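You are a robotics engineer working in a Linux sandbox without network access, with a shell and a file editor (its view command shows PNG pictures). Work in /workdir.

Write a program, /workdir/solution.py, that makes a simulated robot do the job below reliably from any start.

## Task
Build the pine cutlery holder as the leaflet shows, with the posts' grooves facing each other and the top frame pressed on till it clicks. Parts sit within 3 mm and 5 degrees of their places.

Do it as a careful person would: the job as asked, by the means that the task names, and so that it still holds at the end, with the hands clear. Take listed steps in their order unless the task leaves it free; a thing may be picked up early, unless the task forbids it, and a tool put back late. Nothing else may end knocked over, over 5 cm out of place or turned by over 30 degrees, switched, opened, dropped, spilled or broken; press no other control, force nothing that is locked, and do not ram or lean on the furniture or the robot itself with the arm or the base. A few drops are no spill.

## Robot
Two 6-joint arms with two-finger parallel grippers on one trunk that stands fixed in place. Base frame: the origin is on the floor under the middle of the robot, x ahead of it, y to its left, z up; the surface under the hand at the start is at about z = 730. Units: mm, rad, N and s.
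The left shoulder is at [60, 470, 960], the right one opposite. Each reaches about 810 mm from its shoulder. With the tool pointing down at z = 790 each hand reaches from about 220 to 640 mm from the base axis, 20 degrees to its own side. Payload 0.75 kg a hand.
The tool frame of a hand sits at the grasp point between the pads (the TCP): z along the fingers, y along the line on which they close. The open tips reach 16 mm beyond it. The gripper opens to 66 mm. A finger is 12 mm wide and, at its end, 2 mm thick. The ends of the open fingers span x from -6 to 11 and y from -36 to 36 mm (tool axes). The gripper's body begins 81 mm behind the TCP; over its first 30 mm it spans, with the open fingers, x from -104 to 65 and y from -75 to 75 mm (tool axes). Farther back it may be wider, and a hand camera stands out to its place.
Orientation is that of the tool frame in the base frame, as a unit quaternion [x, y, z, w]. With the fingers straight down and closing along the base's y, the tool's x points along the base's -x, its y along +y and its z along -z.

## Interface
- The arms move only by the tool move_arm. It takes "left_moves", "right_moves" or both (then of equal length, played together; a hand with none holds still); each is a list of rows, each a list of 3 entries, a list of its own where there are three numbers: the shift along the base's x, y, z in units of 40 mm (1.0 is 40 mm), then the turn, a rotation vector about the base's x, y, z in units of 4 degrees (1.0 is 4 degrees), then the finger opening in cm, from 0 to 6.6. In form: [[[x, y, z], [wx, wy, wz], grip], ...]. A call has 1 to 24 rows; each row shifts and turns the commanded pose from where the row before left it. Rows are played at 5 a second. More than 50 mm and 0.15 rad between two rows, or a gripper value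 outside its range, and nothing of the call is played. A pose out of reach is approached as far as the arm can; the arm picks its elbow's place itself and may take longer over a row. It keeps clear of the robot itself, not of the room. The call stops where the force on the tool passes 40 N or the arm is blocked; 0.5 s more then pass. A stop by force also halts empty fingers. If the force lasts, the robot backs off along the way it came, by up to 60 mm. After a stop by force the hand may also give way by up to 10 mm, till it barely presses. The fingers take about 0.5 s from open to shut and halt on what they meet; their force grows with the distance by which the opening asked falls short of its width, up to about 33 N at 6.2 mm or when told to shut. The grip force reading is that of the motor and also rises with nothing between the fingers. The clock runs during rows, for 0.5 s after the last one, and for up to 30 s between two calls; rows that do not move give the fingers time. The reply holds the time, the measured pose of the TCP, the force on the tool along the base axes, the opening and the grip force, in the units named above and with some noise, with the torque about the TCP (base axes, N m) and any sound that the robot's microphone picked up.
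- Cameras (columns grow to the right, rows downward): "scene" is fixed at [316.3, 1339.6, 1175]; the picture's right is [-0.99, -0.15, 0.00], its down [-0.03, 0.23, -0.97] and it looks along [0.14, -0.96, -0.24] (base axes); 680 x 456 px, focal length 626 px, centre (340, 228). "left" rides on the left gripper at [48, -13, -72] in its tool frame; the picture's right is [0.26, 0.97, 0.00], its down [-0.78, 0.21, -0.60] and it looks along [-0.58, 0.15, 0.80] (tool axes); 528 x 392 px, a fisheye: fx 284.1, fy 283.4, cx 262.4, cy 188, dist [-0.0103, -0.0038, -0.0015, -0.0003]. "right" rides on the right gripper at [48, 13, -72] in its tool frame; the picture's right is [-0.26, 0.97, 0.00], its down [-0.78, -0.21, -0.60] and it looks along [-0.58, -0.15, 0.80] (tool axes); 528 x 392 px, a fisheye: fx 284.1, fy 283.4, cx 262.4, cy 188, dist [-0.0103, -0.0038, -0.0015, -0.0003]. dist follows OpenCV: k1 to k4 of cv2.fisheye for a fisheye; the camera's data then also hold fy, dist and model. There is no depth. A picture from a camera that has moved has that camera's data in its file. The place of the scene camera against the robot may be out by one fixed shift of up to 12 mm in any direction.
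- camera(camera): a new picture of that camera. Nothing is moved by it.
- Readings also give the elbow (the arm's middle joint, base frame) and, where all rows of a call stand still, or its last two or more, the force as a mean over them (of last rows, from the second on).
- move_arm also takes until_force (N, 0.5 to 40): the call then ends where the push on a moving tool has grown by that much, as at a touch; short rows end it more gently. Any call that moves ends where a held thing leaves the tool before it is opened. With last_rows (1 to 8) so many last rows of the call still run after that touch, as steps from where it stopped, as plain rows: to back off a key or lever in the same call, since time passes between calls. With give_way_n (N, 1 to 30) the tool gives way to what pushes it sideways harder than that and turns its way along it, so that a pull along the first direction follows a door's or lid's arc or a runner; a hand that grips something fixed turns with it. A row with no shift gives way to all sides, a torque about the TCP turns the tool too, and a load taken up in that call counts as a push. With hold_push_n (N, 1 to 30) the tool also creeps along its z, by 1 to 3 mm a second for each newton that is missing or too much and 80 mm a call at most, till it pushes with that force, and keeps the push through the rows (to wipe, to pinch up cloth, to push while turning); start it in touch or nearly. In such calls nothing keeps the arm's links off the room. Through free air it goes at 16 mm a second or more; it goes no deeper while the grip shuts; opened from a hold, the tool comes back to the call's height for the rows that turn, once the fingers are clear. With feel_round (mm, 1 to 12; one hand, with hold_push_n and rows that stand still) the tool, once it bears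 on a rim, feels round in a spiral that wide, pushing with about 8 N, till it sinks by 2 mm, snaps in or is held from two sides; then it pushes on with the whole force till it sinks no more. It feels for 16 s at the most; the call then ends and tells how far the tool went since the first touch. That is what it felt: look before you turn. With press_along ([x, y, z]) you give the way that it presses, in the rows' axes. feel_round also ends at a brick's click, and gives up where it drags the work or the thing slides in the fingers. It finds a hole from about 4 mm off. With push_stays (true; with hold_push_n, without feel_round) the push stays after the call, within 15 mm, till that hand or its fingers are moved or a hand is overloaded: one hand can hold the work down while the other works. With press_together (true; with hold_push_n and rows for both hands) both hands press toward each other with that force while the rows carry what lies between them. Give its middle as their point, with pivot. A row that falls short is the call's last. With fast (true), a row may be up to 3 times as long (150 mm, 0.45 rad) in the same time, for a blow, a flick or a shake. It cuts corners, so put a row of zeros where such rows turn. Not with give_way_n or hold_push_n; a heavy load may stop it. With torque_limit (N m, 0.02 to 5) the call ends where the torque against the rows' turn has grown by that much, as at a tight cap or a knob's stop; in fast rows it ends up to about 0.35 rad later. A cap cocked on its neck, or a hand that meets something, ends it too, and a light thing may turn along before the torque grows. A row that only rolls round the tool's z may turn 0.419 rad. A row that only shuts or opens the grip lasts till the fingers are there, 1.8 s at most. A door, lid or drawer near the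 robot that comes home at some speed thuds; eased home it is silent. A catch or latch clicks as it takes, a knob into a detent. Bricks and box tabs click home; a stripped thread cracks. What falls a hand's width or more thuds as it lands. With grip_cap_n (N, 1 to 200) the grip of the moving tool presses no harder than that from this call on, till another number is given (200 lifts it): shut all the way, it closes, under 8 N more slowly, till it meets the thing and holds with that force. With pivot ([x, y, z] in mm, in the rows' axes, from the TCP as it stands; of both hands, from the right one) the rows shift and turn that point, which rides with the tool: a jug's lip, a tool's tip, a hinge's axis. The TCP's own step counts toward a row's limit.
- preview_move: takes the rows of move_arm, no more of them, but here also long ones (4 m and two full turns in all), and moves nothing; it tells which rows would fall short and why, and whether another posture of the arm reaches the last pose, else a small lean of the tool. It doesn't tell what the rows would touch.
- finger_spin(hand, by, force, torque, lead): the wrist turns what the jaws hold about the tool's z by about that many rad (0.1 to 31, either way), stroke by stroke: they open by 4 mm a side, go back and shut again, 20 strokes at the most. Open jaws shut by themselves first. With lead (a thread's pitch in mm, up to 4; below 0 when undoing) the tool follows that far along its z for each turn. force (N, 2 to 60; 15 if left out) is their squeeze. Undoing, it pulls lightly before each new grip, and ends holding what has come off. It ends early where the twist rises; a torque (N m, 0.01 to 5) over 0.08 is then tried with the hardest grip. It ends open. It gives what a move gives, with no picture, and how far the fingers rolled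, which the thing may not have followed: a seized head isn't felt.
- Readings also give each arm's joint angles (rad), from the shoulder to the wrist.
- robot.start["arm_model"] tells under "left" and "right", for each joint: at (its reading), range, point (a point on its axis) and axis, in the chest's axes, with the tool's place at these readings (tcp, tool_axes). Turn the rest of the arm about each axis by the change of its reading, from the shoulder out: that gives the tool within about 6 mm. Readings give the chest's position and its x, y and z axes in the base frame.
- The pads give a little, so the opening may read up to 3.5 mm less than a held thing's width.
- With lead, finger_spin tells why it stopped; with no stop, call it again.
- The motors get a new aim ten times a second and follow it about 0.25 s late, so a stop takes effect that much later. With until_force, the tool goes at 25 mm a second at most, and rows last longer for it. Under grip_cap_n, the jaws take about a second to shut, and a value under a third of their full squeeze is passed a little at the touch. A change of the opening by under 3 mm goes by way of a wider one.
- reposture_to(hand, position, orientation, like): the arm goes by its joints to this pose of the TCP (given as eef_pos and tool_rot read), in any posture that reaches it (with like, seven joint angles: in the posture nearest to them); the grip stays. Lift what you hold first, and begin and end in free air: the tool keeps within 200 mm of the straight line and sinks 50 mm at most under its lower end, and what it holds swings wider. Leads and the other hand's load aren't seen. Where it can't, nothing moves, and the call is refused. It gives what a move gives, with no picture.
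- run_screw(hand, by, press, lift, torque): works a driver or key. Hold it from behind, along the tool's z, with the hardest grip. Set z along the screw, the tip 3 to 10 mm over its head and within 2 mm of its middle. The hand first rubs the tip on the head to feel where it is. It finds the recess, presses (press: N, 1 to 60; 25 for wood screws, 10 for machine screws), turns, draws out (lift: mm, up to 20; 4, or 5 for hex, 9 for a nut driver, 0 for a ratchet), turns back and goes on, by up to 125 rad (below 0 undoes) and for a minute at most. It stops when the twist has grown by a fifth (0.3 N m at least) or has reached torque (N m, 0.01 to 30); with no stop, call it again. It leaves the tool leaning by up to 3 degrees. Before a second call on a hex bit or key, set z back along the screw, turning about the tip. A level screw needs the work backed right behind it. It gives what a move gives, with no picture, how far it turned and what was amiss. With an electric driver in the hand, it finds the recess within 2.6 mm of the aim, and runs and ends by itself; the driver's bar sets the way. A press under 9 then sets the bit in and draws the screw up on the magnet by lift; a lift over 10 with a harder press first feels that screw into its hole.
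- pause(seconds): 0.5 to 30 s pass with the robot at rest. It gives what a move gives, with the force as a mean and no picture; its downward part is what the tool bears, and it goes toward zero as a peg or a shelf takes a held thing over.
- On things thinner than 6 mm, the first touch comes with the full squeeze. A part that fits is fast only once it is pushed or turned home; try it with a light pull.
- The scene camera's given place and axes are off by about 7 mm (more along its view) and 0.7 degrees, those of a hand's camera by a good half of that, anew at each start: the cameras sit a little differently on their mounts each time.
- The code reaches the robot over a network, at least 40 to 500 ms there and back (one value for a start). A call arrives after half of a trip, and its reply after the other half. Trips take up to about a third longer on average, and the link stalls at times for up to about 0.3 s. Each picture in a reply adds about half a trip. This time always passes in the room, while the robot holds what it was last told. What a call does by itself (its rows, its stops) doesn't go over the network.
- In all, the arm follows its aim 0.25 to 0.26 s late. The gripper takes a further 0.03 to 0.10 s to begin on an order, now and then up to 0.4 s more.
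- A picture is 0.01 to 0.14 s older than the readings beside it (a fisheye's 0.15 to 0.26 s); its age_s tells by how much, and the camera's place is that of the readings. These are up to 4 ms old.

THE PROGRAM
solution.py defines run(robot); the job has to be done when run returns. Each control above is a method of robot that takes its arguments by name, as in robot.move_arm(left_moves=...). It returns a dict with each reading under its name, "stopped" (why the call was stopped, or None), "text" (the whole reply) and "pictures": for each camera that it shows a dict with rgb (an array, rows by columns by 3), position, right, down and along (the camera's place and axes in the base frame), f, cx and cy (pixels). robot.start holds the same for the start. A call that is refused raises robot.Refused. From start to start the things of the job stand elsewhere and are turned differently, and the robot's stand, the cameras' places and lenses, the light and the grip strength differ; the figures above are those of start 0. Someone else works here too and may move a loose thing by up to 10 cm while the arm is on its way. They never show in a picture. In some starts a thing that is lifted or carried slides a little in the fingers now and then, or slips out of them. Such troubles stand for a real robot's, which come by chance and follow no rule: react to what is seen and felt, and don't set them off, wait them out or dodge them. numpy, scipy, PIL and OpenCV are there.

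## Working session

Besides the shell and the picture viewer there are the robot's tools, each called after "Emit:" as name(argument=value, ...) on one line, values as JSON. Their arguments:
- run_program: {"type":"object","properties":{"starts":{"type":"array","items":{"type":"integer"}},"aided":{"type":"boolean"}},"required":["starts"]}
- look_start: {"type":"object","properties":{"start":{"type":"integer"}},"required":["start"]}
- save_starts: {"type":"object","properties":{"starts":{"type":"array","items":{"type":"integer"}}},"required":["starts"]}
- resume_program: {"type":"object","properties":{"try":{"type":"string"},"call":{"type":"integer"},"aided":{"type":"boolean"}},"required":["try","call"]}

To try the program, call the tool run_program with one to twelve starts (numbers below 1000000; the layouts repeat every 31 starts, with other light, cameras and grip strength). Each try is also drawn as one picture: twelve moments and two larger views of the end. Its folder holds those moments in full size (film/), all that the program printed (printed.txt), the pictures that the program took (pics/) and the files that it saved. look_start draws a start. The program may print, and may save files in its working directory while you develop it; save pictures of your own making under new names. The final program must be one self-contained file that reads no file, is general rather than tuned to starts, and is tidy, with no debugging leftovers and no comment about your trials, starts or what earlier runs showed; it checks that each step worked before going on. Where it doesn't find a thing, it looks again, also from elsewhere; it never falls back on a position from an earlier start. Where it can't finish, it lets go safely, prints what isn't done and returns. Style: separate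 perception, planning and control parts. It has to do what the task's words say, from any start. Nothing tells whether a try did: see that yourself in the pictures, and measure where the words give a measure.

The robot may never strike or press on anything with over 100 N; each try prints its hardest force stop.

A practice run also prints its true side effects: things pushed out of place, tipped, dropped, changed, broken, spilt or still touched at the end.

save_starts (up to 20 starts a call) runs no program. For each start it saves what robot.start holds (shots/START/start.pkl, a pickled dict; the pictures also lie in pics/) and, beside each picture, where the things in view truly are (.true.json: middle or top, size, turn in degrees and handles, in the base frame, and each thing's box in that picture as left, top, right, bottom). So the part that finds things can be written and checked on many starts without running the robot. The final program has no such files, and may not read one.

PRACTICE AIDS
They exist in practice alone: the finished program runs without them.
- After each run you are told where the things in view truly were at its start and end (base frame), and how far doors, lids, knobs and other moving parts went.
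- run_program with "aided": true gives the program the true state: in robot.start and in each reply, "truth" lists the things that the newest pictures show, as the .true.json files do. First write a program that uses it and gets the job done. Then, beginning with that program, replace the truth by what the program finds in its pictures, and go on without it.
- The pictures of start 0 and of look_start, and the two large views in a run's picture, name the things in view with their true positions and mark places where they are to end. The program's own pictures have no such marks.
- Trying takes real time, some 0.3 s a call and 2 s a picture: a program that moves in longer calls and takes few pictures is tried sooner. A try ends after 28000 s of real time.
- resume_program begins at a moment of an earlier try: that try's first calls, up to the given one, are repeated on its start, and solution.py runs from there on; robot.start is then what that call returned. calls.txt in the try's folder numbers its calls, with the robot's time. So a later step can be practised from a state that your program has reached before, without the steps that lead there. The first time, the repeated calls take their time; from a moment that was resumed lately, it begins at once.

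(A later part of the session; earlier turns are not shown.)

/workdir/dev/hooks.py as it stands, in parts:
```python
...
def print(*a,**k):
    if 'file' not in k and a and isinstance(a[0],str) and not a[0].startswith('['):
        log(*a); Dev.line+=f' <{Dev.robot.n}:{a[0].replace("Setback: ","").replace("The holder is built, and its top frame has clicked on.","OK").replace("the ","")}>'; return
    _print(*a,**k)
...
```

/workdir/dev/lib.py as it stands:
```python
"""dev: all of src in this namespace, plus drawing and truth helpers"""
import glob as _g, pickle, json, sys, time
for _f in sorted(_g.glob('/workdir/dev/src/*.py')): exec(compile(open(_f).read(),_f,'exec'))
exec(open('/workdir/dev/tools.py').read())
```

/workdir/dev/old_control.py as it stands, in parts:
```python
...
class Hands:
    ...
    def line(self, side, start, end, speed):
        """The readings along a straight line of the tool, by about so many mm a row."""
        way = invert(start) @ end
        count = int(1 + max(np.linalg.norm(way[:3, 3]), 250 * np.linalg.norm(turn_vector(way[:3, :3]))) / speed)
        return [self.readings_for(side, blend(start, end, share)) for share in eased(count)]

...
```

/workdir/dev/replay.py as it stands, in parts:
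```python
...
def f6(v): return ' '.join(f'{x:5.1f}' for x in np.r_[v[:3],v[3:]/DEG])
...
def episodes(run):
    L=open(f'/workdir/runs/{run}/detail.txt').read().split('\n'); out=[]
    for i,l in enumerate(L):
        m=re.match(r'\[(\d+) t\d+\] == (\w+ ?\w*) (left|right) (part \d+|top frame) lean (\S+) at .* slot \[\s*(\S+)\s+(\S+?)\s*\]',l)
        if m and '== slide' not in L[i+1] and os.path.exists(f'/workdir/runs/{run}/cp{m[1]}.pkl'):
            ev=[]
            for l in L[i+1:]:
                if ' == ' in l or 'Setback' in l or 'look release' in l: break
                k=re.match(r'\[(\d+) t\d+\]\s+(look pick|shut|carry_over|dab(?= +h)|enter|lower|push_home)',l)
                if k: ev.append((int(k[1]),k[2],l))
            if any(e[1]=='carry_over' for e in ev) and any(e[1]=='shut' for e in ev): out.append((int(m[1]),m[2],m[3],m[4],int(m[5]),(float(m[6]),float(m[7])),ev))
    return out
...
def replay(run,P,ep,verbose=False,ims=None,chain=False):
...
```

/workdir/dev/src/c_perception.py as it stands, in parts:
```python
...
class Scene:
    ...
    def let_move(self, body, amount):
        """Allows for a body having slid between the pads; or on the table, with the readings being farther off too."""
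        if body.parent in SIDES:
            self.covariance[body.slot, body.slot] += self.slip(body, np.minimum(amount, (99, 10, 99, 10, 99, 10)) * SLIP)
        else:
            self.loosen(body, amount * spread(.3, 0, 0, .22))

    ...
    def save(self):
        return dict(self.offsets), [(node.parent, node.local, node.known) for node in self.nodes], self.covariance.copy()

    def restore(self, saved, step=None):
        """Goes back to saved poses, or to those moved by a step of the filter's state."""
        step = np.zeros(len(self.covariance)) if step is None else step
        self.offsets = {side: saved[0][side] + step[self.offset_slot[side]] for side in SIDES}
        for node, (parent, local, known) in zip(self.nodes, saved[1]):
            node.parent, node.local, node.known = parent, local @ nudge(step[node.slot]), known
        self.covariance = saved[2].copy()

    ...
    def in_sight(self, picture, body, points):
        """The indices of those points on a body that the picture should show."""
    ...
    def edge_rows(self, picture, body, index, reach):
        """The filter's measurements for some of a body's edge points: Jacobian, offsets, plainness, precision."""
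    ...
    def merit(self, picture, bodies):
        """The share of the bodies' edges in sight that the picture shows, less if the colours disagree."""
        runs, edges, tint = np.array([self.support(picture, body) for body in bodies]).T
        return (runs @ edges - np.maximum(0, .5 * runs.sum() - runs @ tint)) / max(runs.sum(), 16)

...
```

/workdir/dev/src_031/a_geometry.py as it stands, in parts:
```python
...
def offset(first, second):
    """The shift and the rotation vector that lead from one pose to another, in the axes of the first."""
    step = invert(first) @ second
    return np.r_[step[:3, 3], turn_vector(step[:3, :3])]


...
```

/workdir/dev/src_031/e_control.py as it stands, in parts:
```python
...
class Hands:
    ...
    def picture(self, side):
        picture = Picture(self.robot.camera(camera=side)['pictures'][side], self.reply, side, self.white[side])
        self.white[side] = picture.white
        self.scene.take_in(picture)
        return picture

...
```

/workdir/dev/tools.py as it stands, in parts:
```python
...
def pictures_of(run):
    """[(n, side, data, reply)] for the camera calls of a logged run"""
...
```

View /workdir/view/a.png

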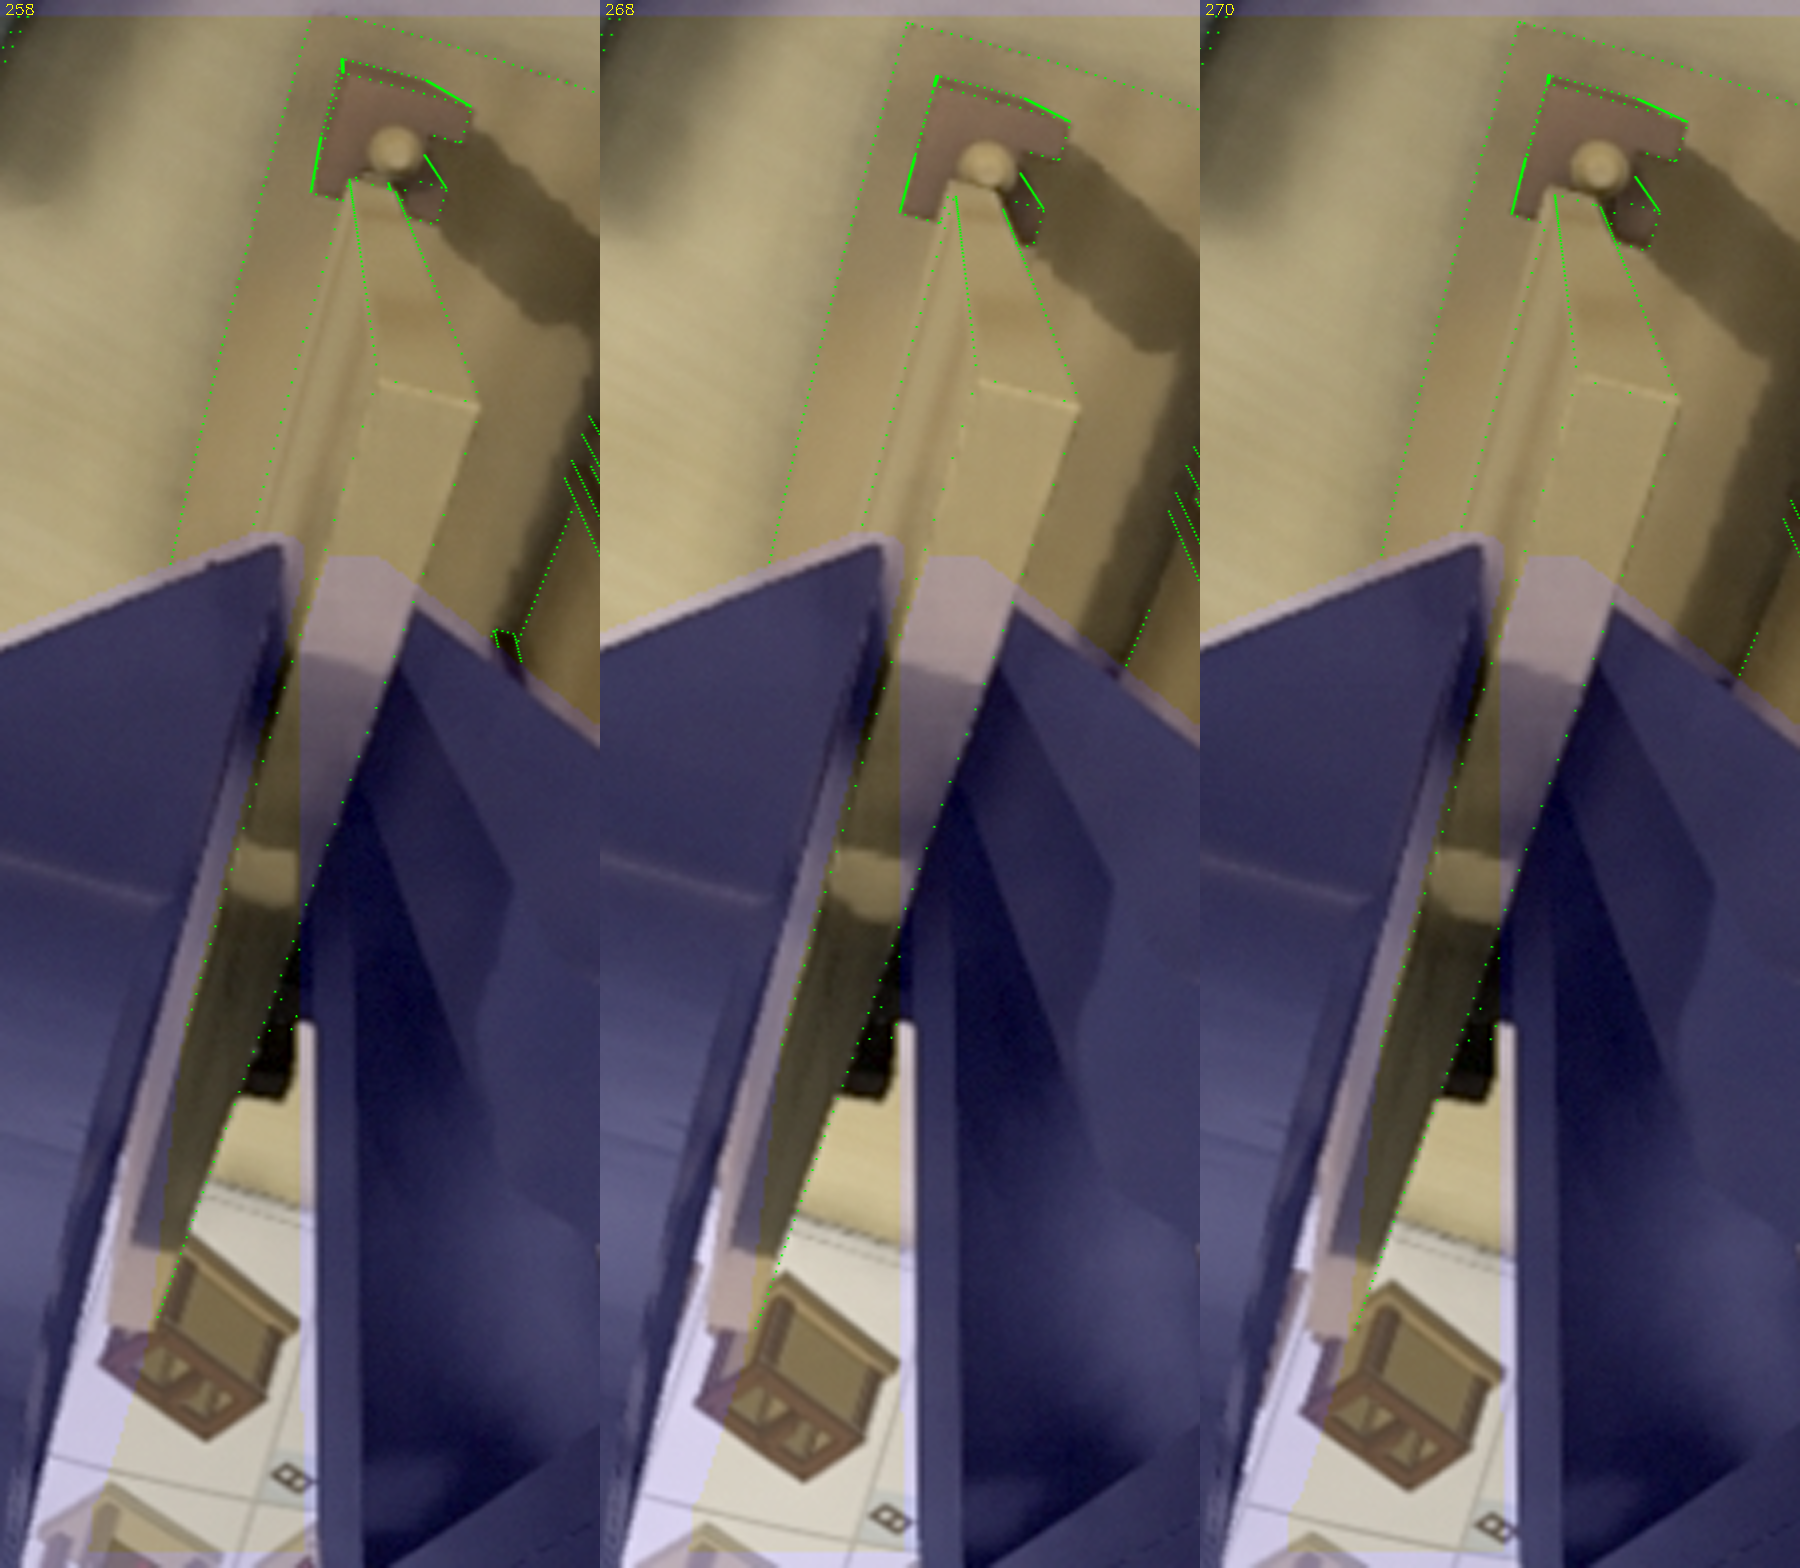

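```bash
cd /workdir/dev; cat > t44.py <<'EOF'
import replay as R, sys
from replay import *
run=sys.argv[1].replace('_','_start'); n0=int(sys.argv[2]); want=[int(a) for a in sys.argv[3:]]
P=pictures_of(run); ep=next(e for e in episodes(run) if e[0]==n0); ns=[e[0] for e in ep[-1] if e[1] not in('shut','look pick')]
w=Job.watch; k=[0]; first=[]
def watch(j,t,give=1.0):
    S=j.scene; n=ns[k[0]]; k[0]+=1; last=t.part.local
    if not first: first.append(last)
    w(j,t,give)
    if n in want:
        p=[c.cell_contents for c in j.hands.picture.__closure__ if isinstance(c.cell_contents,Picture)][0]; sv=S.save(); home=t.part.home
        print(n,'taken',f6(offset(PADS,t.part.local@t.grasp@PADS)),'%.2f'%S.merit(p,[t.part]))
        for nm,st in (('last',last),('first',first[0])):
          for a in (0,3,10,10):
            S.restore(sv); t.part.local=st; S.let_move(t.part,a); S.fit(p,[t.part]); 
            sh=t.part.shape; e=S.in_sight(p,t.part,sh.points); _,off,plain,_=S.edge_rows(p,t.part,e,3); fi=np.flatnonzero(np.r_[True,np.diff(sh.run[e])!=0]); ln=sh.line[e][fi]
            print('   ',nm,a,f6(offset(PADS,t.part.local@t.grasp@PADS)),'%.2f'%S.merit(p,[t.part]),' '.join(f'{l}:{(ln==l).sum()}/{np.median(off[ln==l]):.1f}/{plain[ln==l].mean():.1f}' for l in np.unique(ln)))
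        S.restore(sv)
Job.watch=watch; R.STOP=max(want)
replay(run,P,ep)
for l in np.unique(WIDE_PANEL.line): q=WIDE_PANEL.points[WIDE_PANEL.line==l]; abs(q[0,1])<3.1 and (q[:,0].min()<-50 or q[:,0].max()>50) and print(l,q[0].round(),q[-1].round(),end='; ')
EOF
python t44.py 031_204 243 258 260 268 | cut -c1-230
```

```text
258 taken   0.2   0.2   0.2   0.0   0.0  -0.0 0.88
    last 0   0.2   0.2   0.2   0.0   0.0  -0.0 0.87 0:7/-0.2/0.7 1:7/-0.0/0.9 4:15/0.2/1.0 6:2/-1.6/0.7 7:1/-0.1/1.0 14:1/0.6/0.0 15:1/-1.5/0.0 16:1/-1.7/0.1 17:1/-0.1/1.0 19:11/-0.6/0.5 20:11/0.3/0.7
    last 3   0.2   0.2   0.3   0.0   0.1  -0.0 0.88 0:7/-0.2/0.8 1:7/-0.0/0.9 4:15/0.2/1.0 6:2/-1.7/0.7 7:1/-0.0/1.0 14:1/0.7/0.0 15:1/-1.3/0.0 16:1/-1.6/0.1 17:1/-0.1/1.0 19:11/-0.5/0.5 20:11/0.3/0.7
    last 10   0.1   0.3   0.4   0.0   0.1  -0.0 0.88 0:7/-0.1/0.8 1:8/-0.1/0.9 4:15/0.1/1.0 6:2/-1.4/0.7 7:1/-0.0/1.0 14:1/0.9/0.0 15:1/-1.0/0.0 16:1/-1.4/0.1 17:1/-0.1/1.0 18:1/2.9/0.8 19:11/-0.5/0.5 20:11/0.3/0.7
    last 10   0.2   0.4  -0.1  -0.8  -0.1  -0.0 0.86 0:7/-0.1/0.9 1:7/-0.2/0.9 4:15/0.2/0.9 6:2/-1.0/0.7 7:1/-0.1/1.0 15:1/0.3/0.0 16:1/-2.8/0.1 17:1/-0.1/1.0 19:11/0.5/0.5 20:11/1.5/0.7
    first 0   0.2   0.3   0.1   0.3  -0.0   0.1 0.63 0:7/-0.6/0.5 1:8/0.6/0.9 4:15/0.6/1.0 6:2/-1.3/0.7 7:1/-0.2/1.0 15:1/0.8/0.0 16:1/-2.3/0.1 17:1/-0.0/1.0 18:1/2.0/0.8 19:11/-0.6/0.5 20:11/0.2/0.7
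    first 3   0.3   0.2  -0.6   0.1  -0.1   0.1 0.67 0:7/-0.3/0.6 1:8/0.3/0.9 4:15/0.5/0.9 6:2/-1.3/0.7 7:1/-0.3/1.0 14:1/-1.0/0.0 15:1/-0.4/0.0 16:1/-3.2/0.1 17:1/0.0/1.0 19:11/-0.3/0.5 20:11/0.5/0.7
    first 10   0.4   0.3  -0.9  -0.8  -0.2   0.0 0.80 0:7/-0.0/0.9 1:8/-0.2/0.9 4:15/0.4/0.9 6:2/-1.1/0.7 7:1/-0.1/1.0 14:1/-1.4/0.0 15:1/-1.1/0.0 16:1/2.0/0.0 17:1/-0.0/1.0 19:11/0.6/0.5 20:11/1.7/0.7
    first 10   0.1   0.4   0.2  -0.7  -0.0  -0.0 0.87 0:7/-0.1/0.9 1:7/-0.1/0.9 4:15/0.2/1.0 6:2/-1.2/0.7 7:1/0.0/1.0 15:1/0.9/0.0 16:1/-2.2/0.0 17:1/-0.1/1.0 19:11/0.5/0.5 20:11/1.5/0.7
260 taken  -0.3   0.4   0.0  -0.8  -0.9   0.2 0.88
    last 0   0.1   0.2   0.4   0.0   0.1  -0.0 0.81 0:7/-2.0/0.8 1:8/-0.0/0.9 4:15/0.1/1.0 6:2/-1.3/0.7 14:1/-0.6/0.0 15:1/-1.1/0.0 16:1/-1.0/0.1 17:1/-0.1/1.0 18:1/2.9/0.8 19:10/-0.7/0.5 20:11/0.0/0.6
    last 3   0.1   0.2   0.4   0.0   0.1  -0.0 0.81 0:7/-2.0/0.8 1:8/-0.0/0.9 4:15/0.1/1.0 6:2/-1.3/0.7 14:1/-0.7/0.0 15:1/-1.3/0.0 16:1/-1.0/0.1 17:1/-0.1/1.0 18:1/2.8/0.8 19:10/-0.4/0.5 20:11/0.1/0.6
    last 10  -0.3   0.4   0.0  -0.8  -0.9   0.2 0.88 0:7/-0.0/0.8 1:8/-0.3/0.8 4:15/0.2/0.9 6:2/-1.4/0.7 7:1/-2.6/1.0 14:1/-0.1/0.0 15:1/-0.8/0.0 16:1/-3.2/0.0 17:1/-0.1/1.0 19:11/-0.0/0.4 20:11/0.2/0.6
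    last 10  -0.3   0.4   0.0  -0.8  -0.9   0.2 0.88 0:7/-0.0/0.8 1:8/-0.3/0.8 4:15/0.2/0.9 6:2/-1.4/0.7 7:1/-2.6/1.0 14:1/-0.1/0.0 15:1/-0.9/0.0 16:1/-3.3/0.0 17:1/-0.1/1.0 19:11/-0.1/0.4 20:11/0.2/0.6
    first 0   0.3   0.2  -0.8   0.3  -0.3   0.2 0.51 0:7/-0.8/0.7 1:8/0.5/0.8 4:15/0.7/0.9 6:2/-1.2/0.7 14:1/-0.2/0.0 15:1/-0.8/0.0 16:1/-3.3/0.0 17:1/-0.0/1.0 19:11/-0.6/0.5 20:11/-0.5/0.6
    first 3   0.3   0.2  -0.8   0.1  -0.3   0.2 0.62 0:7/-2.3/0.8 1:8/0.2/0.8 4:15/0.4/0.9 6:2/-1.4/0.7 14:1/-0.4/0.0 15:1/-0.9/0.0 16:1/-3.5/0.1 17:1/0.0/1.0 19:11/-0.5/0.5 20:11/-0.1/0.6
    first 10  -0.3   0.5   0.2  -0.8  -0.9   0.2 0.88 0:7/-0.0/0.8 1:7/-0.1/0.9 4:15/0.2/0.9 6:2/-1.3/0.7 7:1/-2.7/1.0 14:1/0.1/0.0 15:1/-0.5/0.0 16:1/-3.0/0.1 17:1/-0.1/1.0 19:11/-0.0/0.4 20:11/0.2/0.6
    first 10   0.1   0.5   0.4  -0.7  -0.0  -0.0 0.88 0:7/-0.1/0.8 1:7/-0.1/0.9 4:15/0.1/1.0 6:2/-1.4/0.7 15:1/1.1/0.0 16:1/-1.1/0.0 17:1/-0.1/1.0 19:11/0.4/0.4 20:11/1.2/0.6
268 taken  -0.2   0.5   0.0  -0.8  -0.9   0.0 0.84
    last 0  -0.3   0.5   0.1  -0.8  -0.9   0.1 0.85 0:7/0.0/0.9 1:8/-0.0/0.8 4:15/0.1/0.9 6:2/-1.1/0.7 14:1/0.2/0.0 15:1/2.1/0.1 16:1/2.3/0.0 17:1/-0.1/1.0 19:11/-0.0/0.5 20:11/0.2/0.7
    last 3  -0.3   0.5   0.0  -0.8  -0.9   0.1 0.85 0:7/0.1/0.9 1:8/-0.0/0.8 4:15/0.2/0.9 6:2/-1.0/0.7 14:1/0.1/0.0 15:1/2.0/0.1 16:1/2.2/0.0 17:1/-0.1/1.0 19:11/-0.1/0.5 20:11/0.1/0.7
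    last 10  -0.5   0.4  -0.3  -0.8  -0.5   0.1 0.87 0:7/0.1/0.9 1:8/-0.0/0.9 4:15/0.3/1.0 6:2/-1.3/0.7 14:1/-0.9/0.0 15:1/1.2/0.0 16:1/1.4/0.0 17:1/0.1/1.0 19:11/-0.1/0.5 20:11/0.0/0.7
    last 10  -0.4   0.3  -1.0  -0.9  -0.8   0.2 0.85 0:7/0.1/0.9 1:7/-0.2/0.9 4:15/0.3/1.0 6:2/-1.7/0.8 14:1/-2.4/0.0 15:1/2.1/0.5 16:1/-0.2/0.0 17:1/0.0/1.0 19:11/-0.0/0.5 20:11/-0.0/0.7 26:1/0.3/0.3
    first 0   0.2   0.3  -0.6   0.3  -0.3   0.1 0.47 0:7/-0.5/0.7 1:8/0.6/0.8 4:15/0.9/0.9 6:2/-1.0/0.7 14:1/0.4/0.0 15:1/0.2/0.0 16:1/-3.6/0.3 17:1/0.0/1.0 19:11/-0.3/0.5 20:11/-0.2/0.7
    first 3   0.2   0.2  -0.5   0.1  -0.4   0.1 0.59 0:7/0.0/0.7 1:8/0.3/0.8 4:15/0.6/0.9 6:2/-1.3/0.7 14:1/0.2/0.0 15:1/-0.1/0.0 16:1/-3.6/0.3 17:1/0.1/1.0 19:11/-0.6/0.5 20:11/-0.1/0.7
    first 10  -0.1   0.4  -0.4  -0.8  -0.9  -0.1 0.84 0:7/0.0/0.9 1:8/0.0/0.8 4:15/0.2/1.0 6:2/-1.0/0.7 14:1/-0.3/0.0 15:1/1.5/0.1 16:1/1.6/0.0 17:1/-0.1/1.0 19:11/-0.2/0.5 20:11/0.1/0.7
    first 10  -0.1   0.4  -0.4  -0.8  -0.9  -0.1 0.84 0:7/0.0/0.9 1:8/0.0/0.8 4:15/0.2/1.0 6:2/-1.0/0.7 14:1/-0.3/0.0 15:1/1.4/0.1 16:1/1.6/0.0 17:1/-0.1/1.0 19:11/-0.2/0.5 20:11/0.1/0.7
204  243 wl   0 miss  -0.3   0.3  91.5  -0.3  -0.1   0.1 | old   0.7  -4.3  85.6  -1.8  -0.3   0.0 | held  -0.2   0.5   0.0  -0.8  -0.9   0.0 [0.84 0.88] 111333111133311
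0 [-56.  -3.   0.] [56. -3.  0.]; 1 [-56.  -3.  88.] [56. -3. 88.]; 2 [-56.   3.   0.] [56.  3.  0.]; 4 [-56.   3.  88.] [56.  3. 88.]; 7 [-58.  -2.   0.] [-58.   2.   0.]; 12 [58. -2.  0.] [58.  2.  0.]; 17 [-58.  -2.  88.] [-58.
```

```bash
cd /workdir/dev; wc -l src/*.py; cat src/a_geometry.py src/b_kit.py
```

```text
   170 src/a_geometry.py
   242 src/b_kit.py
   578 src/c_perception.py
   383 src/d_planning.py
   206 src/e_control.py
   375 src/f_job.py
  1954 total
"""Builds the pine cutlery holder: four posts, two wide panels, three narrow panels, the top frame.

Parts of this file: geometry, the kit's shapes, perception, planning, control, and the job itself.
Units are mm, rad and N; poses are 4 x 4 matrices in the robot's base frame unless said otherwise.
"""
import collections
import functools
import itertools

import cv2
import numpy as np
from scipy.spatial import ConvexHull
from scipy.spatial.transform import Rotation

# ======================================================================================
# Geometry
# ======================================================================================

SIDES = ('left', 'right')
OTHER = {'left': 'right', 'right': 'left'}
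SIGN = {'left': 1, 'right': -1}
X, Y, Z = np.eye(3)
DEG = np.pi / 180


def turn(vector):
    return Rotation.from_rotvec(vector).as_matrix()


def turn_vector(matrix):
    return Rotation.from_matrix(matrix).as_rotvec()


def about(axis, angle):
    """The rotation (or rotations) about the x, y or z axis."""
    result = np.tile(np.eye(3), np.shape(angle) + (1, 1))
    i, j = (axis + 1) % 3, (axis + 2) % 3
    result[..., i, i] = result[..., j, j] = np.cos(angle)
    result[..., j, i], result[..., i, j] = np.sin(angle), -np.sin(angle)
    return result


def about_y(angle):
    return about(1, angle)


def about_z(angle):
    return about(2, angle)


def pose(position=(0, 0, 0), rotation=np.eye(3)):
    result = np.eye(4)
    result[:3, :3], result[:3, 3] = rotation, position
    return result


def upright(x, y, z, yaw=0.0):
    return pose((x, y, z), about_z(yaw))


def nudge(step):
    """The pose (or poses) made of a shift and a rotation vector."""
    step = np.asarray(step, float)
    result = np.tile(np.eye(4), step.shape[:-1] + (1, 1))
    result[..., :3, :3], result[..., :3, 3] = turn(step[..., 3:]), step[..., :3]
    return result


def invert(frame):
    return pose(-frame[:3, :3].T @ frame[:3, 3], frame[:3, :3].T)


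def carry(frame, points):
    return points @ np.swapaxes(frame[..., :3, :3], -1, -2) + (frame[:, None, :3, 3] if frame.ndim == 3 else frame[:3, 3])


def offset(first, second):
    """The shift and the rotation vector that lead from one pose to another, in the axes of the first."""
    step = invert(first) @ second
    return np.r_[step[:3, 3], turn_vector(step[:3, :3])]


def raised(frame, height):
    return pose(Z * height) @ frame


def yaw_of(frame):
    return np.arctan2(frame[1, 0], frame[0, 0])


def tilt_of(frame):
    return np.arccos(np.clip(frame[2, 2], -1, 1))


def wrap(angle, period=2 * np.pi):
    return (angle + period / 2) % period - period / 2


def blend(first, second, share):
    """The pose that lies that share of the straight way from the first to the second."""
    rotation = turn(share * turn_vector(second[:3, :3] @ first[:3, :3].T)) @ first[:3, :3]
    return pose(first[:3, 3] + share * (second[:3, 3] - first[:3, 3]), rotation)


def twists_of(frame):
    """How shifts along and turns about a frame's axes move the space: columns of (velocity at 0, spin)."""
    axes = frame[:3, :3]
    return np.block([[axes, np.cross(frame[:3, 3], axes.T).T], [np.zeros((3, 3)), axes]])


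def hand_pose(position, heading=0.0, lean=0.0):
    """Fingers down, closing across the heading, their tips leaning forward along it."""
    return pose(position, about_z(heading) @ about_y(np.pi - lean))


SHOULDER = {side: np.array([60.0, 470.0 * SIGN[side], 960.0]) for side in SIDES}
UPPER_ARM, FOREARM, HAND = np.array([60.0, 0.0, 300.0]), 300.0, 200.0


def arm_chain(side, joints):
    """The tool's pose, and each joint's axis and a point on it."""
    s = -SIGN[side]
    upper = about_z(s * joints[0]) @ about_y(joints[1])
    elbow = SHOULDER[side] + upper @ UPPER_ARM
    fore = upper @ about_y(joints[2])
    wrist = elbow + FOREARM * fore[:, 2]
    hand = fore @ about_z(s * joints[3]) @ about_y(joints[4])
    axes = np.array([s * Z, upper[:, 1], upper[:, 1], s * fore[:, 2], hand[:, 1], s * hand[:, 2]])
    points = np.array([SHOULDER[side], SHOULDER[side], elbow, wrist, wrist, wrist])
    return pose(wrist + HAND * hand[:, 2], hand @ about_z(s * joints[5])), axes, points


def tool_at(side, joints):
    return arm_chain(side, joints)[0]


def joints_for(side, tool):
    """The joint angles, elbow up, that put the tool there (or many tools); a stretched arm if it is too far."""
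    s = -SIGN[side]
    x, y, z = np.moveaxis(wrist_of(side, tool), -1, 0)
    upper, crook = np.linalg.norm(UPPER_ARM), np.arctan2(UPPER_ARM[0], UPPER_ARM[2])
    bend = np.arccos(np.clip((x * x + y * y + z * z - upper ** 2 - FOREARM ** 2) / (2 * upper * FOREARM), -1, 1))
    waist = np.arctan2(y, x)
    shoulder = np.arctan2(np.hypot(x, y), z) - np.arctan2(FOREARM * np.sin(bend), upper + FOREARM * np.cos(bend)) - crook
    rest = about_y(-shoulder - bend - crook) @ about_z(-waist) @ tool[..., :3, :3]
    return np.stack([s * waist, shoulder, bend + crook, s * np.arctan2(rest[..., 1, 2], rest[..., 0, 2]),
                     np.arccos(np.clip(rest[..., 2, 2], -1, 1)), s * np.arctan2(rest[..., 2, 1], -rest[..., 2, 0])], -1)


def wrist_of(side, tool):
    """The way from the shoulder to the wrist."""
    return tool[..., :3, 3] - HAND * tool[..., :3, 2] - SHOULDER[side]


def bearing(side, point):
    """The heading from the shoulder to a point."""
    return np.arctan2(point[1] - SHOULDER[side][1], point[0] - SHOULDER[side][0])


def nearer_side(point):
    return min(SIDES, key=lambda side: np.linalg.norm(point - SHOULDER[side]))


def camera_mount(side):
    """The hand camera's nominal pose in the tool frame (x right, y down, z along its view)."""
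    s = SIGN[side]
    axes = np.array([[.2567 * s, .9665, 0], [-.775, .2058 * s, -.5975], [-.5775, .1533 * s, .8018]]).T
    return pose((48.5, -12.7 * s, -73.0), turn(turn_vector(axes)))


# ======================================================================================
# The kit's and the gripper's shapes
# ======================================================================================

PINE, WALNUT, GREY = 1, 2, 3
TABLE_Z, BOARD_THICKNESS, BASE_THICKNESS = 730.0, 8.0, 20.0
HOLE_X, HOLE_Y = 62.0, 37.0
TENON, POST_TOP, DOWEL_TOP, PANEL_HEIGHT, RIB_TOP = 13.0, 101.0, 109.0, 87.5, 77.5


class Shape:
    """A rigid thing made of boxes (x0, x1, y0, y1, z0, z1, material), as the cameras see it.

    Its edges are sampled as points with directions, grouped in short runs; its faces as spots with
    a material. Round holes add rings of edge; blanks are boxes that hide things but show no edges.
    """

    def __init__(self, boxes, step=2.0, rings=(), blanks=()):
        self.low, self.high = self.corners(boxes)
        self.materials = np.array([box[6] for box in boxes])
        lines = self.straight_edges(step) + [self.ring(*ring) for ring in rings]
        self.points = np.concatenate([points for points, _ in lines])
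        self.directions = np.concatenate([directions for _, directions in lines])
        self.line = np.concatenate([np.full(len(points), k) for k, (points, _) in enumerate(lines)])
        bits = np.concatenate([np.arange(len(points)) // (4 if np.ptp(directions, axis=0).max() == 0 else 2)
                               for points, directions in lines])
        self.run = np.unique(self.line * 1000 + bits, return_inverse=True)[1]
        self.spots, self.spot_materials = self.face_spots(4 * step)
        self.low, self.high = self.corners(list(boxes) + list(blanks))
        self.skin = self.skin_points()
        self.size = np.linalg.norm(self.skin[:, :2], axis=1).max()

    @staticmethod
    def corners(boxes):
        spans = np.array([box[:6] for box in boxes], float).reshape(-1, 3, 2)
        return spans.min(2), spans.max(2)

    def material_at(self, points):
        inside = ((points[:, None] > self.low) & (points[:, None] < self.high)).all(2)
        return (inside * self.materials).max(1)

    def straight_edges(self, step):
        """The pieces of the boxes' edges along which the surface folds or changes its material."""
        lines = []
        for a, along in enumerate(np.eye(3)):
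            first, second = np.roll(along, 1), np.roll(along, 2)
            places = {(u, v) for low, high in zip(self.low, self.high)
                      for u in (low @ first, high @ first) for v in (low @ second, high @ second)}
            stations = np.arange(self.low[:, a].min() + .513 * step, self.high[:, a].max() - .3 * step, step)
            for u, v in sorted(places):
                points = u * first + v * second + stations[:, None] * along
                around = np.array([self.material_at(points + .05 * (i * first + j * second))
                                   for i in (-1, 1) for j in (-1, 1)])
                solid = (around > 0).sum(0)
                shows = (solid % 2 == 1) | ((solid == 2) & (2 * around.max(0) != around.sum(0)))
                if shows.sum() > 1:
                    lines.append((points[shows], np.tile(along, (shows.sum(), 1))))
        return lines

    @staticmethod
    def ring(centre, radius):
        angles = np.arange(20) * np.pi / 10
        outward = np.c_[np.cos(angles), np.sin(angles), 0 * angles]
        return np.array(centre) + radius * outward, np.cross(Z, outward)

    def face_spots(self, step):
        spots, materials = [], []
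        for low, high, material in zip(self.low, self.high, self.materials):
            counts = np.maximum(1, np.round((high - low) / step)).astype(int)
            grids = [low[a] + (np.arange(counts[a]) + .5) / counts[a] * (high[a] - low[a]) for a in range(3)]
            for a, face in [(a, face) for a in range(3) for face in (low[a] - .02, high[a] + .02)]:
                points = np.array(list(itertools.product(*[[face] if b == a else grids[b] for b in range(3)])))
                points = points[(self.material_at(points) == 0) & (points[:, 2] > 0)]
                spots.append(points)
                materials.append(np.full(len(points), material))
        return np.concatenate(spots), np.concatenate(materials)

    def skin_points(self, step=8.0):
        """A coarse lattice on the boxes' faces, for keeping clear of them."""
        points = []
        for low, high in zip(self.low, self.high):
            lattice = np.array(list(itertools.product(*[np.linspace(a, b, int(2 + (b - a) / step)) for a, b in zip(low, high)])))
            points.append(lattice[((lattice == low) | (lattice == high)).any(1)])
        points = np.concatenate(points)
        return points[np.unique(np.round(points / 6), axis=0, return_index=True)[1]]

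    def hides(self, eye, points):
        """Which points (in this shape's frame) it hides from the eye."""
        rays = points - eye
        rays[np.abs(rays) < 1e-9] = 1e-9
        first, second = (self.low + .08 - eye) / rays[:, None], (self.high - .08 - eye) / rays[:, None]
        enter, leave = np.minimum(first, second).max(2), np.maximum(first, second).min(2)
        return ((enter < leave) & (enter < 1) & (leave > 0)).any(1)

    def distance(self, points):
        """How far the points (in this shape's frame) are from it."""
        gaps = np.maximum(0, np.maximum(self.low - points[:, None], points[:, None] - self.high))
        return np.sqrt((gaps ** 2).sum(2).min(1))


def holed_base(half=5.7):
    x0, x1, y0, y1 = HOLE_X - half, HOLE_X + half, HOLE_Y - half, HOLE_Y + half
    slabs = [(-80, 80, -y0, y0), (-80, 80, y1, 55), (-80, 80, -55, -y1)]
    slabs += [(u, v, s * y0, s * y1) for s in (-1, 1) for u, v in ((-80, -x1), (-x0, x0), (x1, 80))]
    return [slab + (0, BASE_THICKNESS, PINE) for slab in slabs] + [(-80, 80, -55, 55, 0, 6, PINE)]


BASE = Shape(holed_base())
# A post's grooves open to its own +x and +y.
POST = Shape([box + (TENON, POST_TOP, WALNUT) for box in
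              ((-9, 3.9, -9, 3.9), (3.9, 9, -9, -3.5), (-9, -3.5, 3.9, 9), (3.5, 9, 3.5, 9))]
             + [(-5, 5, -5, 5, 0, TENON, PINE)], step=1.5, blanks=[(-4, 4, -4, 4, POST_TOP, DOWEL_TOP)])
# A wide panel's ribs stand out to its own +y.
WIDE_PANEL = Shape([(-57.5, 57.5, -3, 3, 0, PANEL_HEIGHT, PINE)]
                   + [(s * 3.5, s * 8.3, 3, 8, 0, RIB_TOP, WALNUT) for s in (-1, 1)])
NARROW_PANEL = Shape([(-32.5, 32.5, -3, 3, 0, PANEL_HEIGHT, PINE)])
FRAME = Shape([box + (0, 10, WALNUT) for s in (-1, 1) for box in ((-73, 73, s * 27, s * 47), (s * 53, s * 73, -27, 27))]
              + [(-6, 6, -27, 27, 0, 28, WALNUT)],
              rings=[((i * HOLE_X, j * HOLE_Y, 10), 4.0) for i in (-1, 1) for j in (-1, 1)])

# How the kit comes packed: each part's shape and its (x, y, yaw) on its board.
POST_RACK = [(POST, x, -85, yaw * DEG) for x, yaw in ((-100, 90), (-34, 0), (32, -90), (98, 90))] \
    + [(WIDE_PANEL, 0, y, np.pi) for y in (0, 85)]
PANEL_RACK = [(NARROW_PANEL, -75, y, 0) for y in (-85, 0, 85)]


def board_with(rack):
    holders = []
    for shape, x, y, _ in rack:
        half_x, half_y, top = {POST: (13, 13, 21), WIDE_PANEL: (50, 10, 26), NARROW_PANEL: (39, 10, 26)}[shape]
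        holders.append((x - half_x, x + half_x, y - half_y, y + half_y, BOARD_THICKNESS, top))
    shape = Shape([(-145, 145, -135, 135, 0, BOARD_THICKNESS, GREY)], step=4.0, blanks=holders)
    free = shape.distance(shape.spots + 4 * Z) > 3
    shape.spots, shape.spot_materials = shape.spots[free], shape.spot_materials[free]
    shape.skin = shape.skin[shape.skin[:, 2] > 20]
    return shape


POST_BOARD, PANEL_BOARD = board_with(POST_RACK), board_with(PANEL_RACK)


Gate = collections.namedtuple('Gate', 'height play')


class Place:
    """Where a part belongs.

    Its slots are the part's right poses there, and its mates the points of the part's foot that enter
    the fit. On their way down they pass gates, each at a height above the slot and with a play along the
    part's x and y. The stops are the heights just above each gate, and one just within the last.
    """

    def __init__(self, name, shape, slots, mates, gates, clicks=False):
        self.name, self.shape, self.slots, self.clicks = name, shape, slots, clicks
        self.mates = np.array([(x, y, 0.0) for x, y in mates])
        self.gates = [Gate(height, np.array(play)) for height, *play in gates]
        self.mouth = self.gates[-1].height
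        self.stops = [gate.height + 3.5 for gate in self.gates] + [self.mouth - 3]
        self.hover = self.stops[0]


def slots_at(x, y, z, *yaws):
    return [upright(x, y, z, yaw * DEG) for yaw in yaws]


def ends(half):
    return [(-half, 0), (half, 0)]


CORNERS = ((-1, -1), (1, -1), (1, 1), (-1, 1))
POST_FOOT, POST_HEIGHT, DOWEL = BASE_THICKNESS - TENON, POST_TOP - TENON, DOWEL_TOP - POST_TOP
ANY = 9.0       # the play along an axis that a gate leaves free
BETWEEN_POSTS = [(POST_HEIGHT + DOWEL, 1.8, ANY), (POST_HEIGHT, ANY, .55)]
# The leaflet's steps, each with the places on the base that it fills.
LEAFLET = [
    [Place('corner post', POST, slots_at(i * HOLE_X, j * HOLE_Y, POST_FOOT, 90 * k), [(0, 0)], [(TENON, .75, .75)])
     for k, (i, j) in enumerate(CORNERS)],
    [Place('wide panel', WIDE_PANEL, slots_at(0, j * HOLE_Y, BASE_THICKNESS, 90 + 90 * j), ends(55.5), BETWEEN_POSTS) for j in (-1, 1)],
    [Place('end panel', NARROW_PANEL, slots_at(i * HOLE_X, 0, BASE_THICKNESS, 90, -90), ends(30.5), BETWEEN_POSTS) for i in (-1, 1)],
    [Place('divider', NARROW_PANEL, slots_at(0, 0, BASE_THICKNESS, 90, -90), ends(31), [(PANEL_HEIGHT, 1.5, ANY), (RIB_TOP, ANY, .55)])],
    [Place('top frame', FRAME, slots_at(0, 0, BASE_THICKNESS + POST_HEIGHT, 0, 180),
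           [(i * HOLE_X, j * HOLE_Y) for i, j in CORNERS], [(DOWEL, 1.4, 1.4)], clicks=True)]]
# The places on the boards, for a part that has to be put back.
PACKING = {shape: Place('part to put back', shape, [], mates, [gate]) for shape, mates, gate in (
    (POST, [(0, 0)], (TENON, .75, .75)), (WIDE_PANEL, ends(30), (18, ANY, .55)),
    (NARROW_PANEL, ends(30.5), (18, .8, .55)), (FRAME, [(0, 0)], (DOWEL, ANY, ANY)))}

# A finger in the tool frame, with y counted outward from its pad: convex pieces, and the straight
# edges that its own hand's camera sees against the background.
FINGER_PIECES = [
    np.array([(-1.5, 0, 16), (8, 0, 16), (8.5, 2, 16), (-1.5, 2, 16), (-26, 7, -53), (-26, 30, -50), (17, 5.5, -38), (19.7, 26, -39)]),
    np.array([(x, y, z) for x, z in ((14, -35), (21, -38), (26.5, -46), (26.5, -60), (14, -60)) for y in (6, 30)]),
    np.array(list(itertools.product((-26, 24), (7, 30), (-53, -81))))]
FINGER_EDGES = [((-1.05, 0, 16.07), (-26.12, 6.97, -52.64)), ((7.81, 0, 16.2), (-1.75, -.1, 15.87)),
                ((8.54, 1.9, 16.72), (19.7, 26.23, -38.98))]
PADS = pose(8 * Z)
# The rest of the gripper: its body with the bracket, and the camera.
HAND_PIECES = [np.array(list(itertools.product((-45, 45), (-75, 75), (-81, -111)))),
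               np.array(list(itertools.product((-125, -45), (-35, 35), (-81, -135)))),
               np.array(list(itertools.product((-35, 35), (-35, 35), (-111, -230)))),
               np.array(list(itertools.product((35, 70), (-32, 32), (-66, -111))))]


def gripper_pieces(opening):
    fingers = [(piece + Y * opening / 2) * (1, s, 1) for piece in FINGER_PIECES for s in (-1, 1)]
    return fingers, HAND_PIECES


@functools.cache
def gripper_faces(opening):
    """The gripper's convex pieces as their faces' planes, the fingers' first, and all their corners."""
    pieces = sum(gripper_pieces(opening), [])
    return [np.unique(ConvexHull(piece).equations.round(3), axis=0) for piece in pieces], np.concatenate(pieces)


def fingers_hide(eye, points, opening, margin=1.0):
    """Which points (in the tool frame) the fingers hide from the eye, or nearly."""
    rays, hidden = points - eye, np.zeros(len(points), bool)
    ends = 1 - 3 * margin / np.linalg.norm(rays, axis=1)
    for faces in gripper_faces(round(2 * opening) / 2)[0][:2 * len(FINGER_PIECES)]:
        rates = rays @ faces[:, :3].T
        crossings = (margin - faces[:, :3] @ eye - faces[:, 3]) / (rates + 1e-12)
        hidden |= np.where(rates < 0, crossings, 0).max(1) < np.minimum(np.where(rates > 0, crossings, 1).min(1), ends)
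    return hidden


def finger_outline(opening):
    """Points on both fingers' edges, the edges' directions, and a point inside the finger of each."""
    shares = np.linspace(.15, .85, 16)[:, None]
    edges = [(np.array([*edge, (0, 12, -25)]) + Y * opening / 2) * (1, s, 1) for edge in FINGER_EDGES for s in (-1, 1)]
    return (np.concatenate([a + shares * (b - a) for a, b, _ in edges]),
            np.repeat([(b - a) / np.linalg.norm(b - a) for a, b, _ in edges], len(shares), axis=0),
            np.repeat([inside for _, _, inside in edges], len(shares), axis=0))


def between_corners(piece, count):
    """Points on the lines between all corners of a convex piece."""
    first, second = np.triu_indices(len(piece), 1)
    shares = np.linspace(0, 1, count)[:, None, None]
    return (piece[first] * shares + piece[second] * (1 - shares)).reshape(-1, 3)
```

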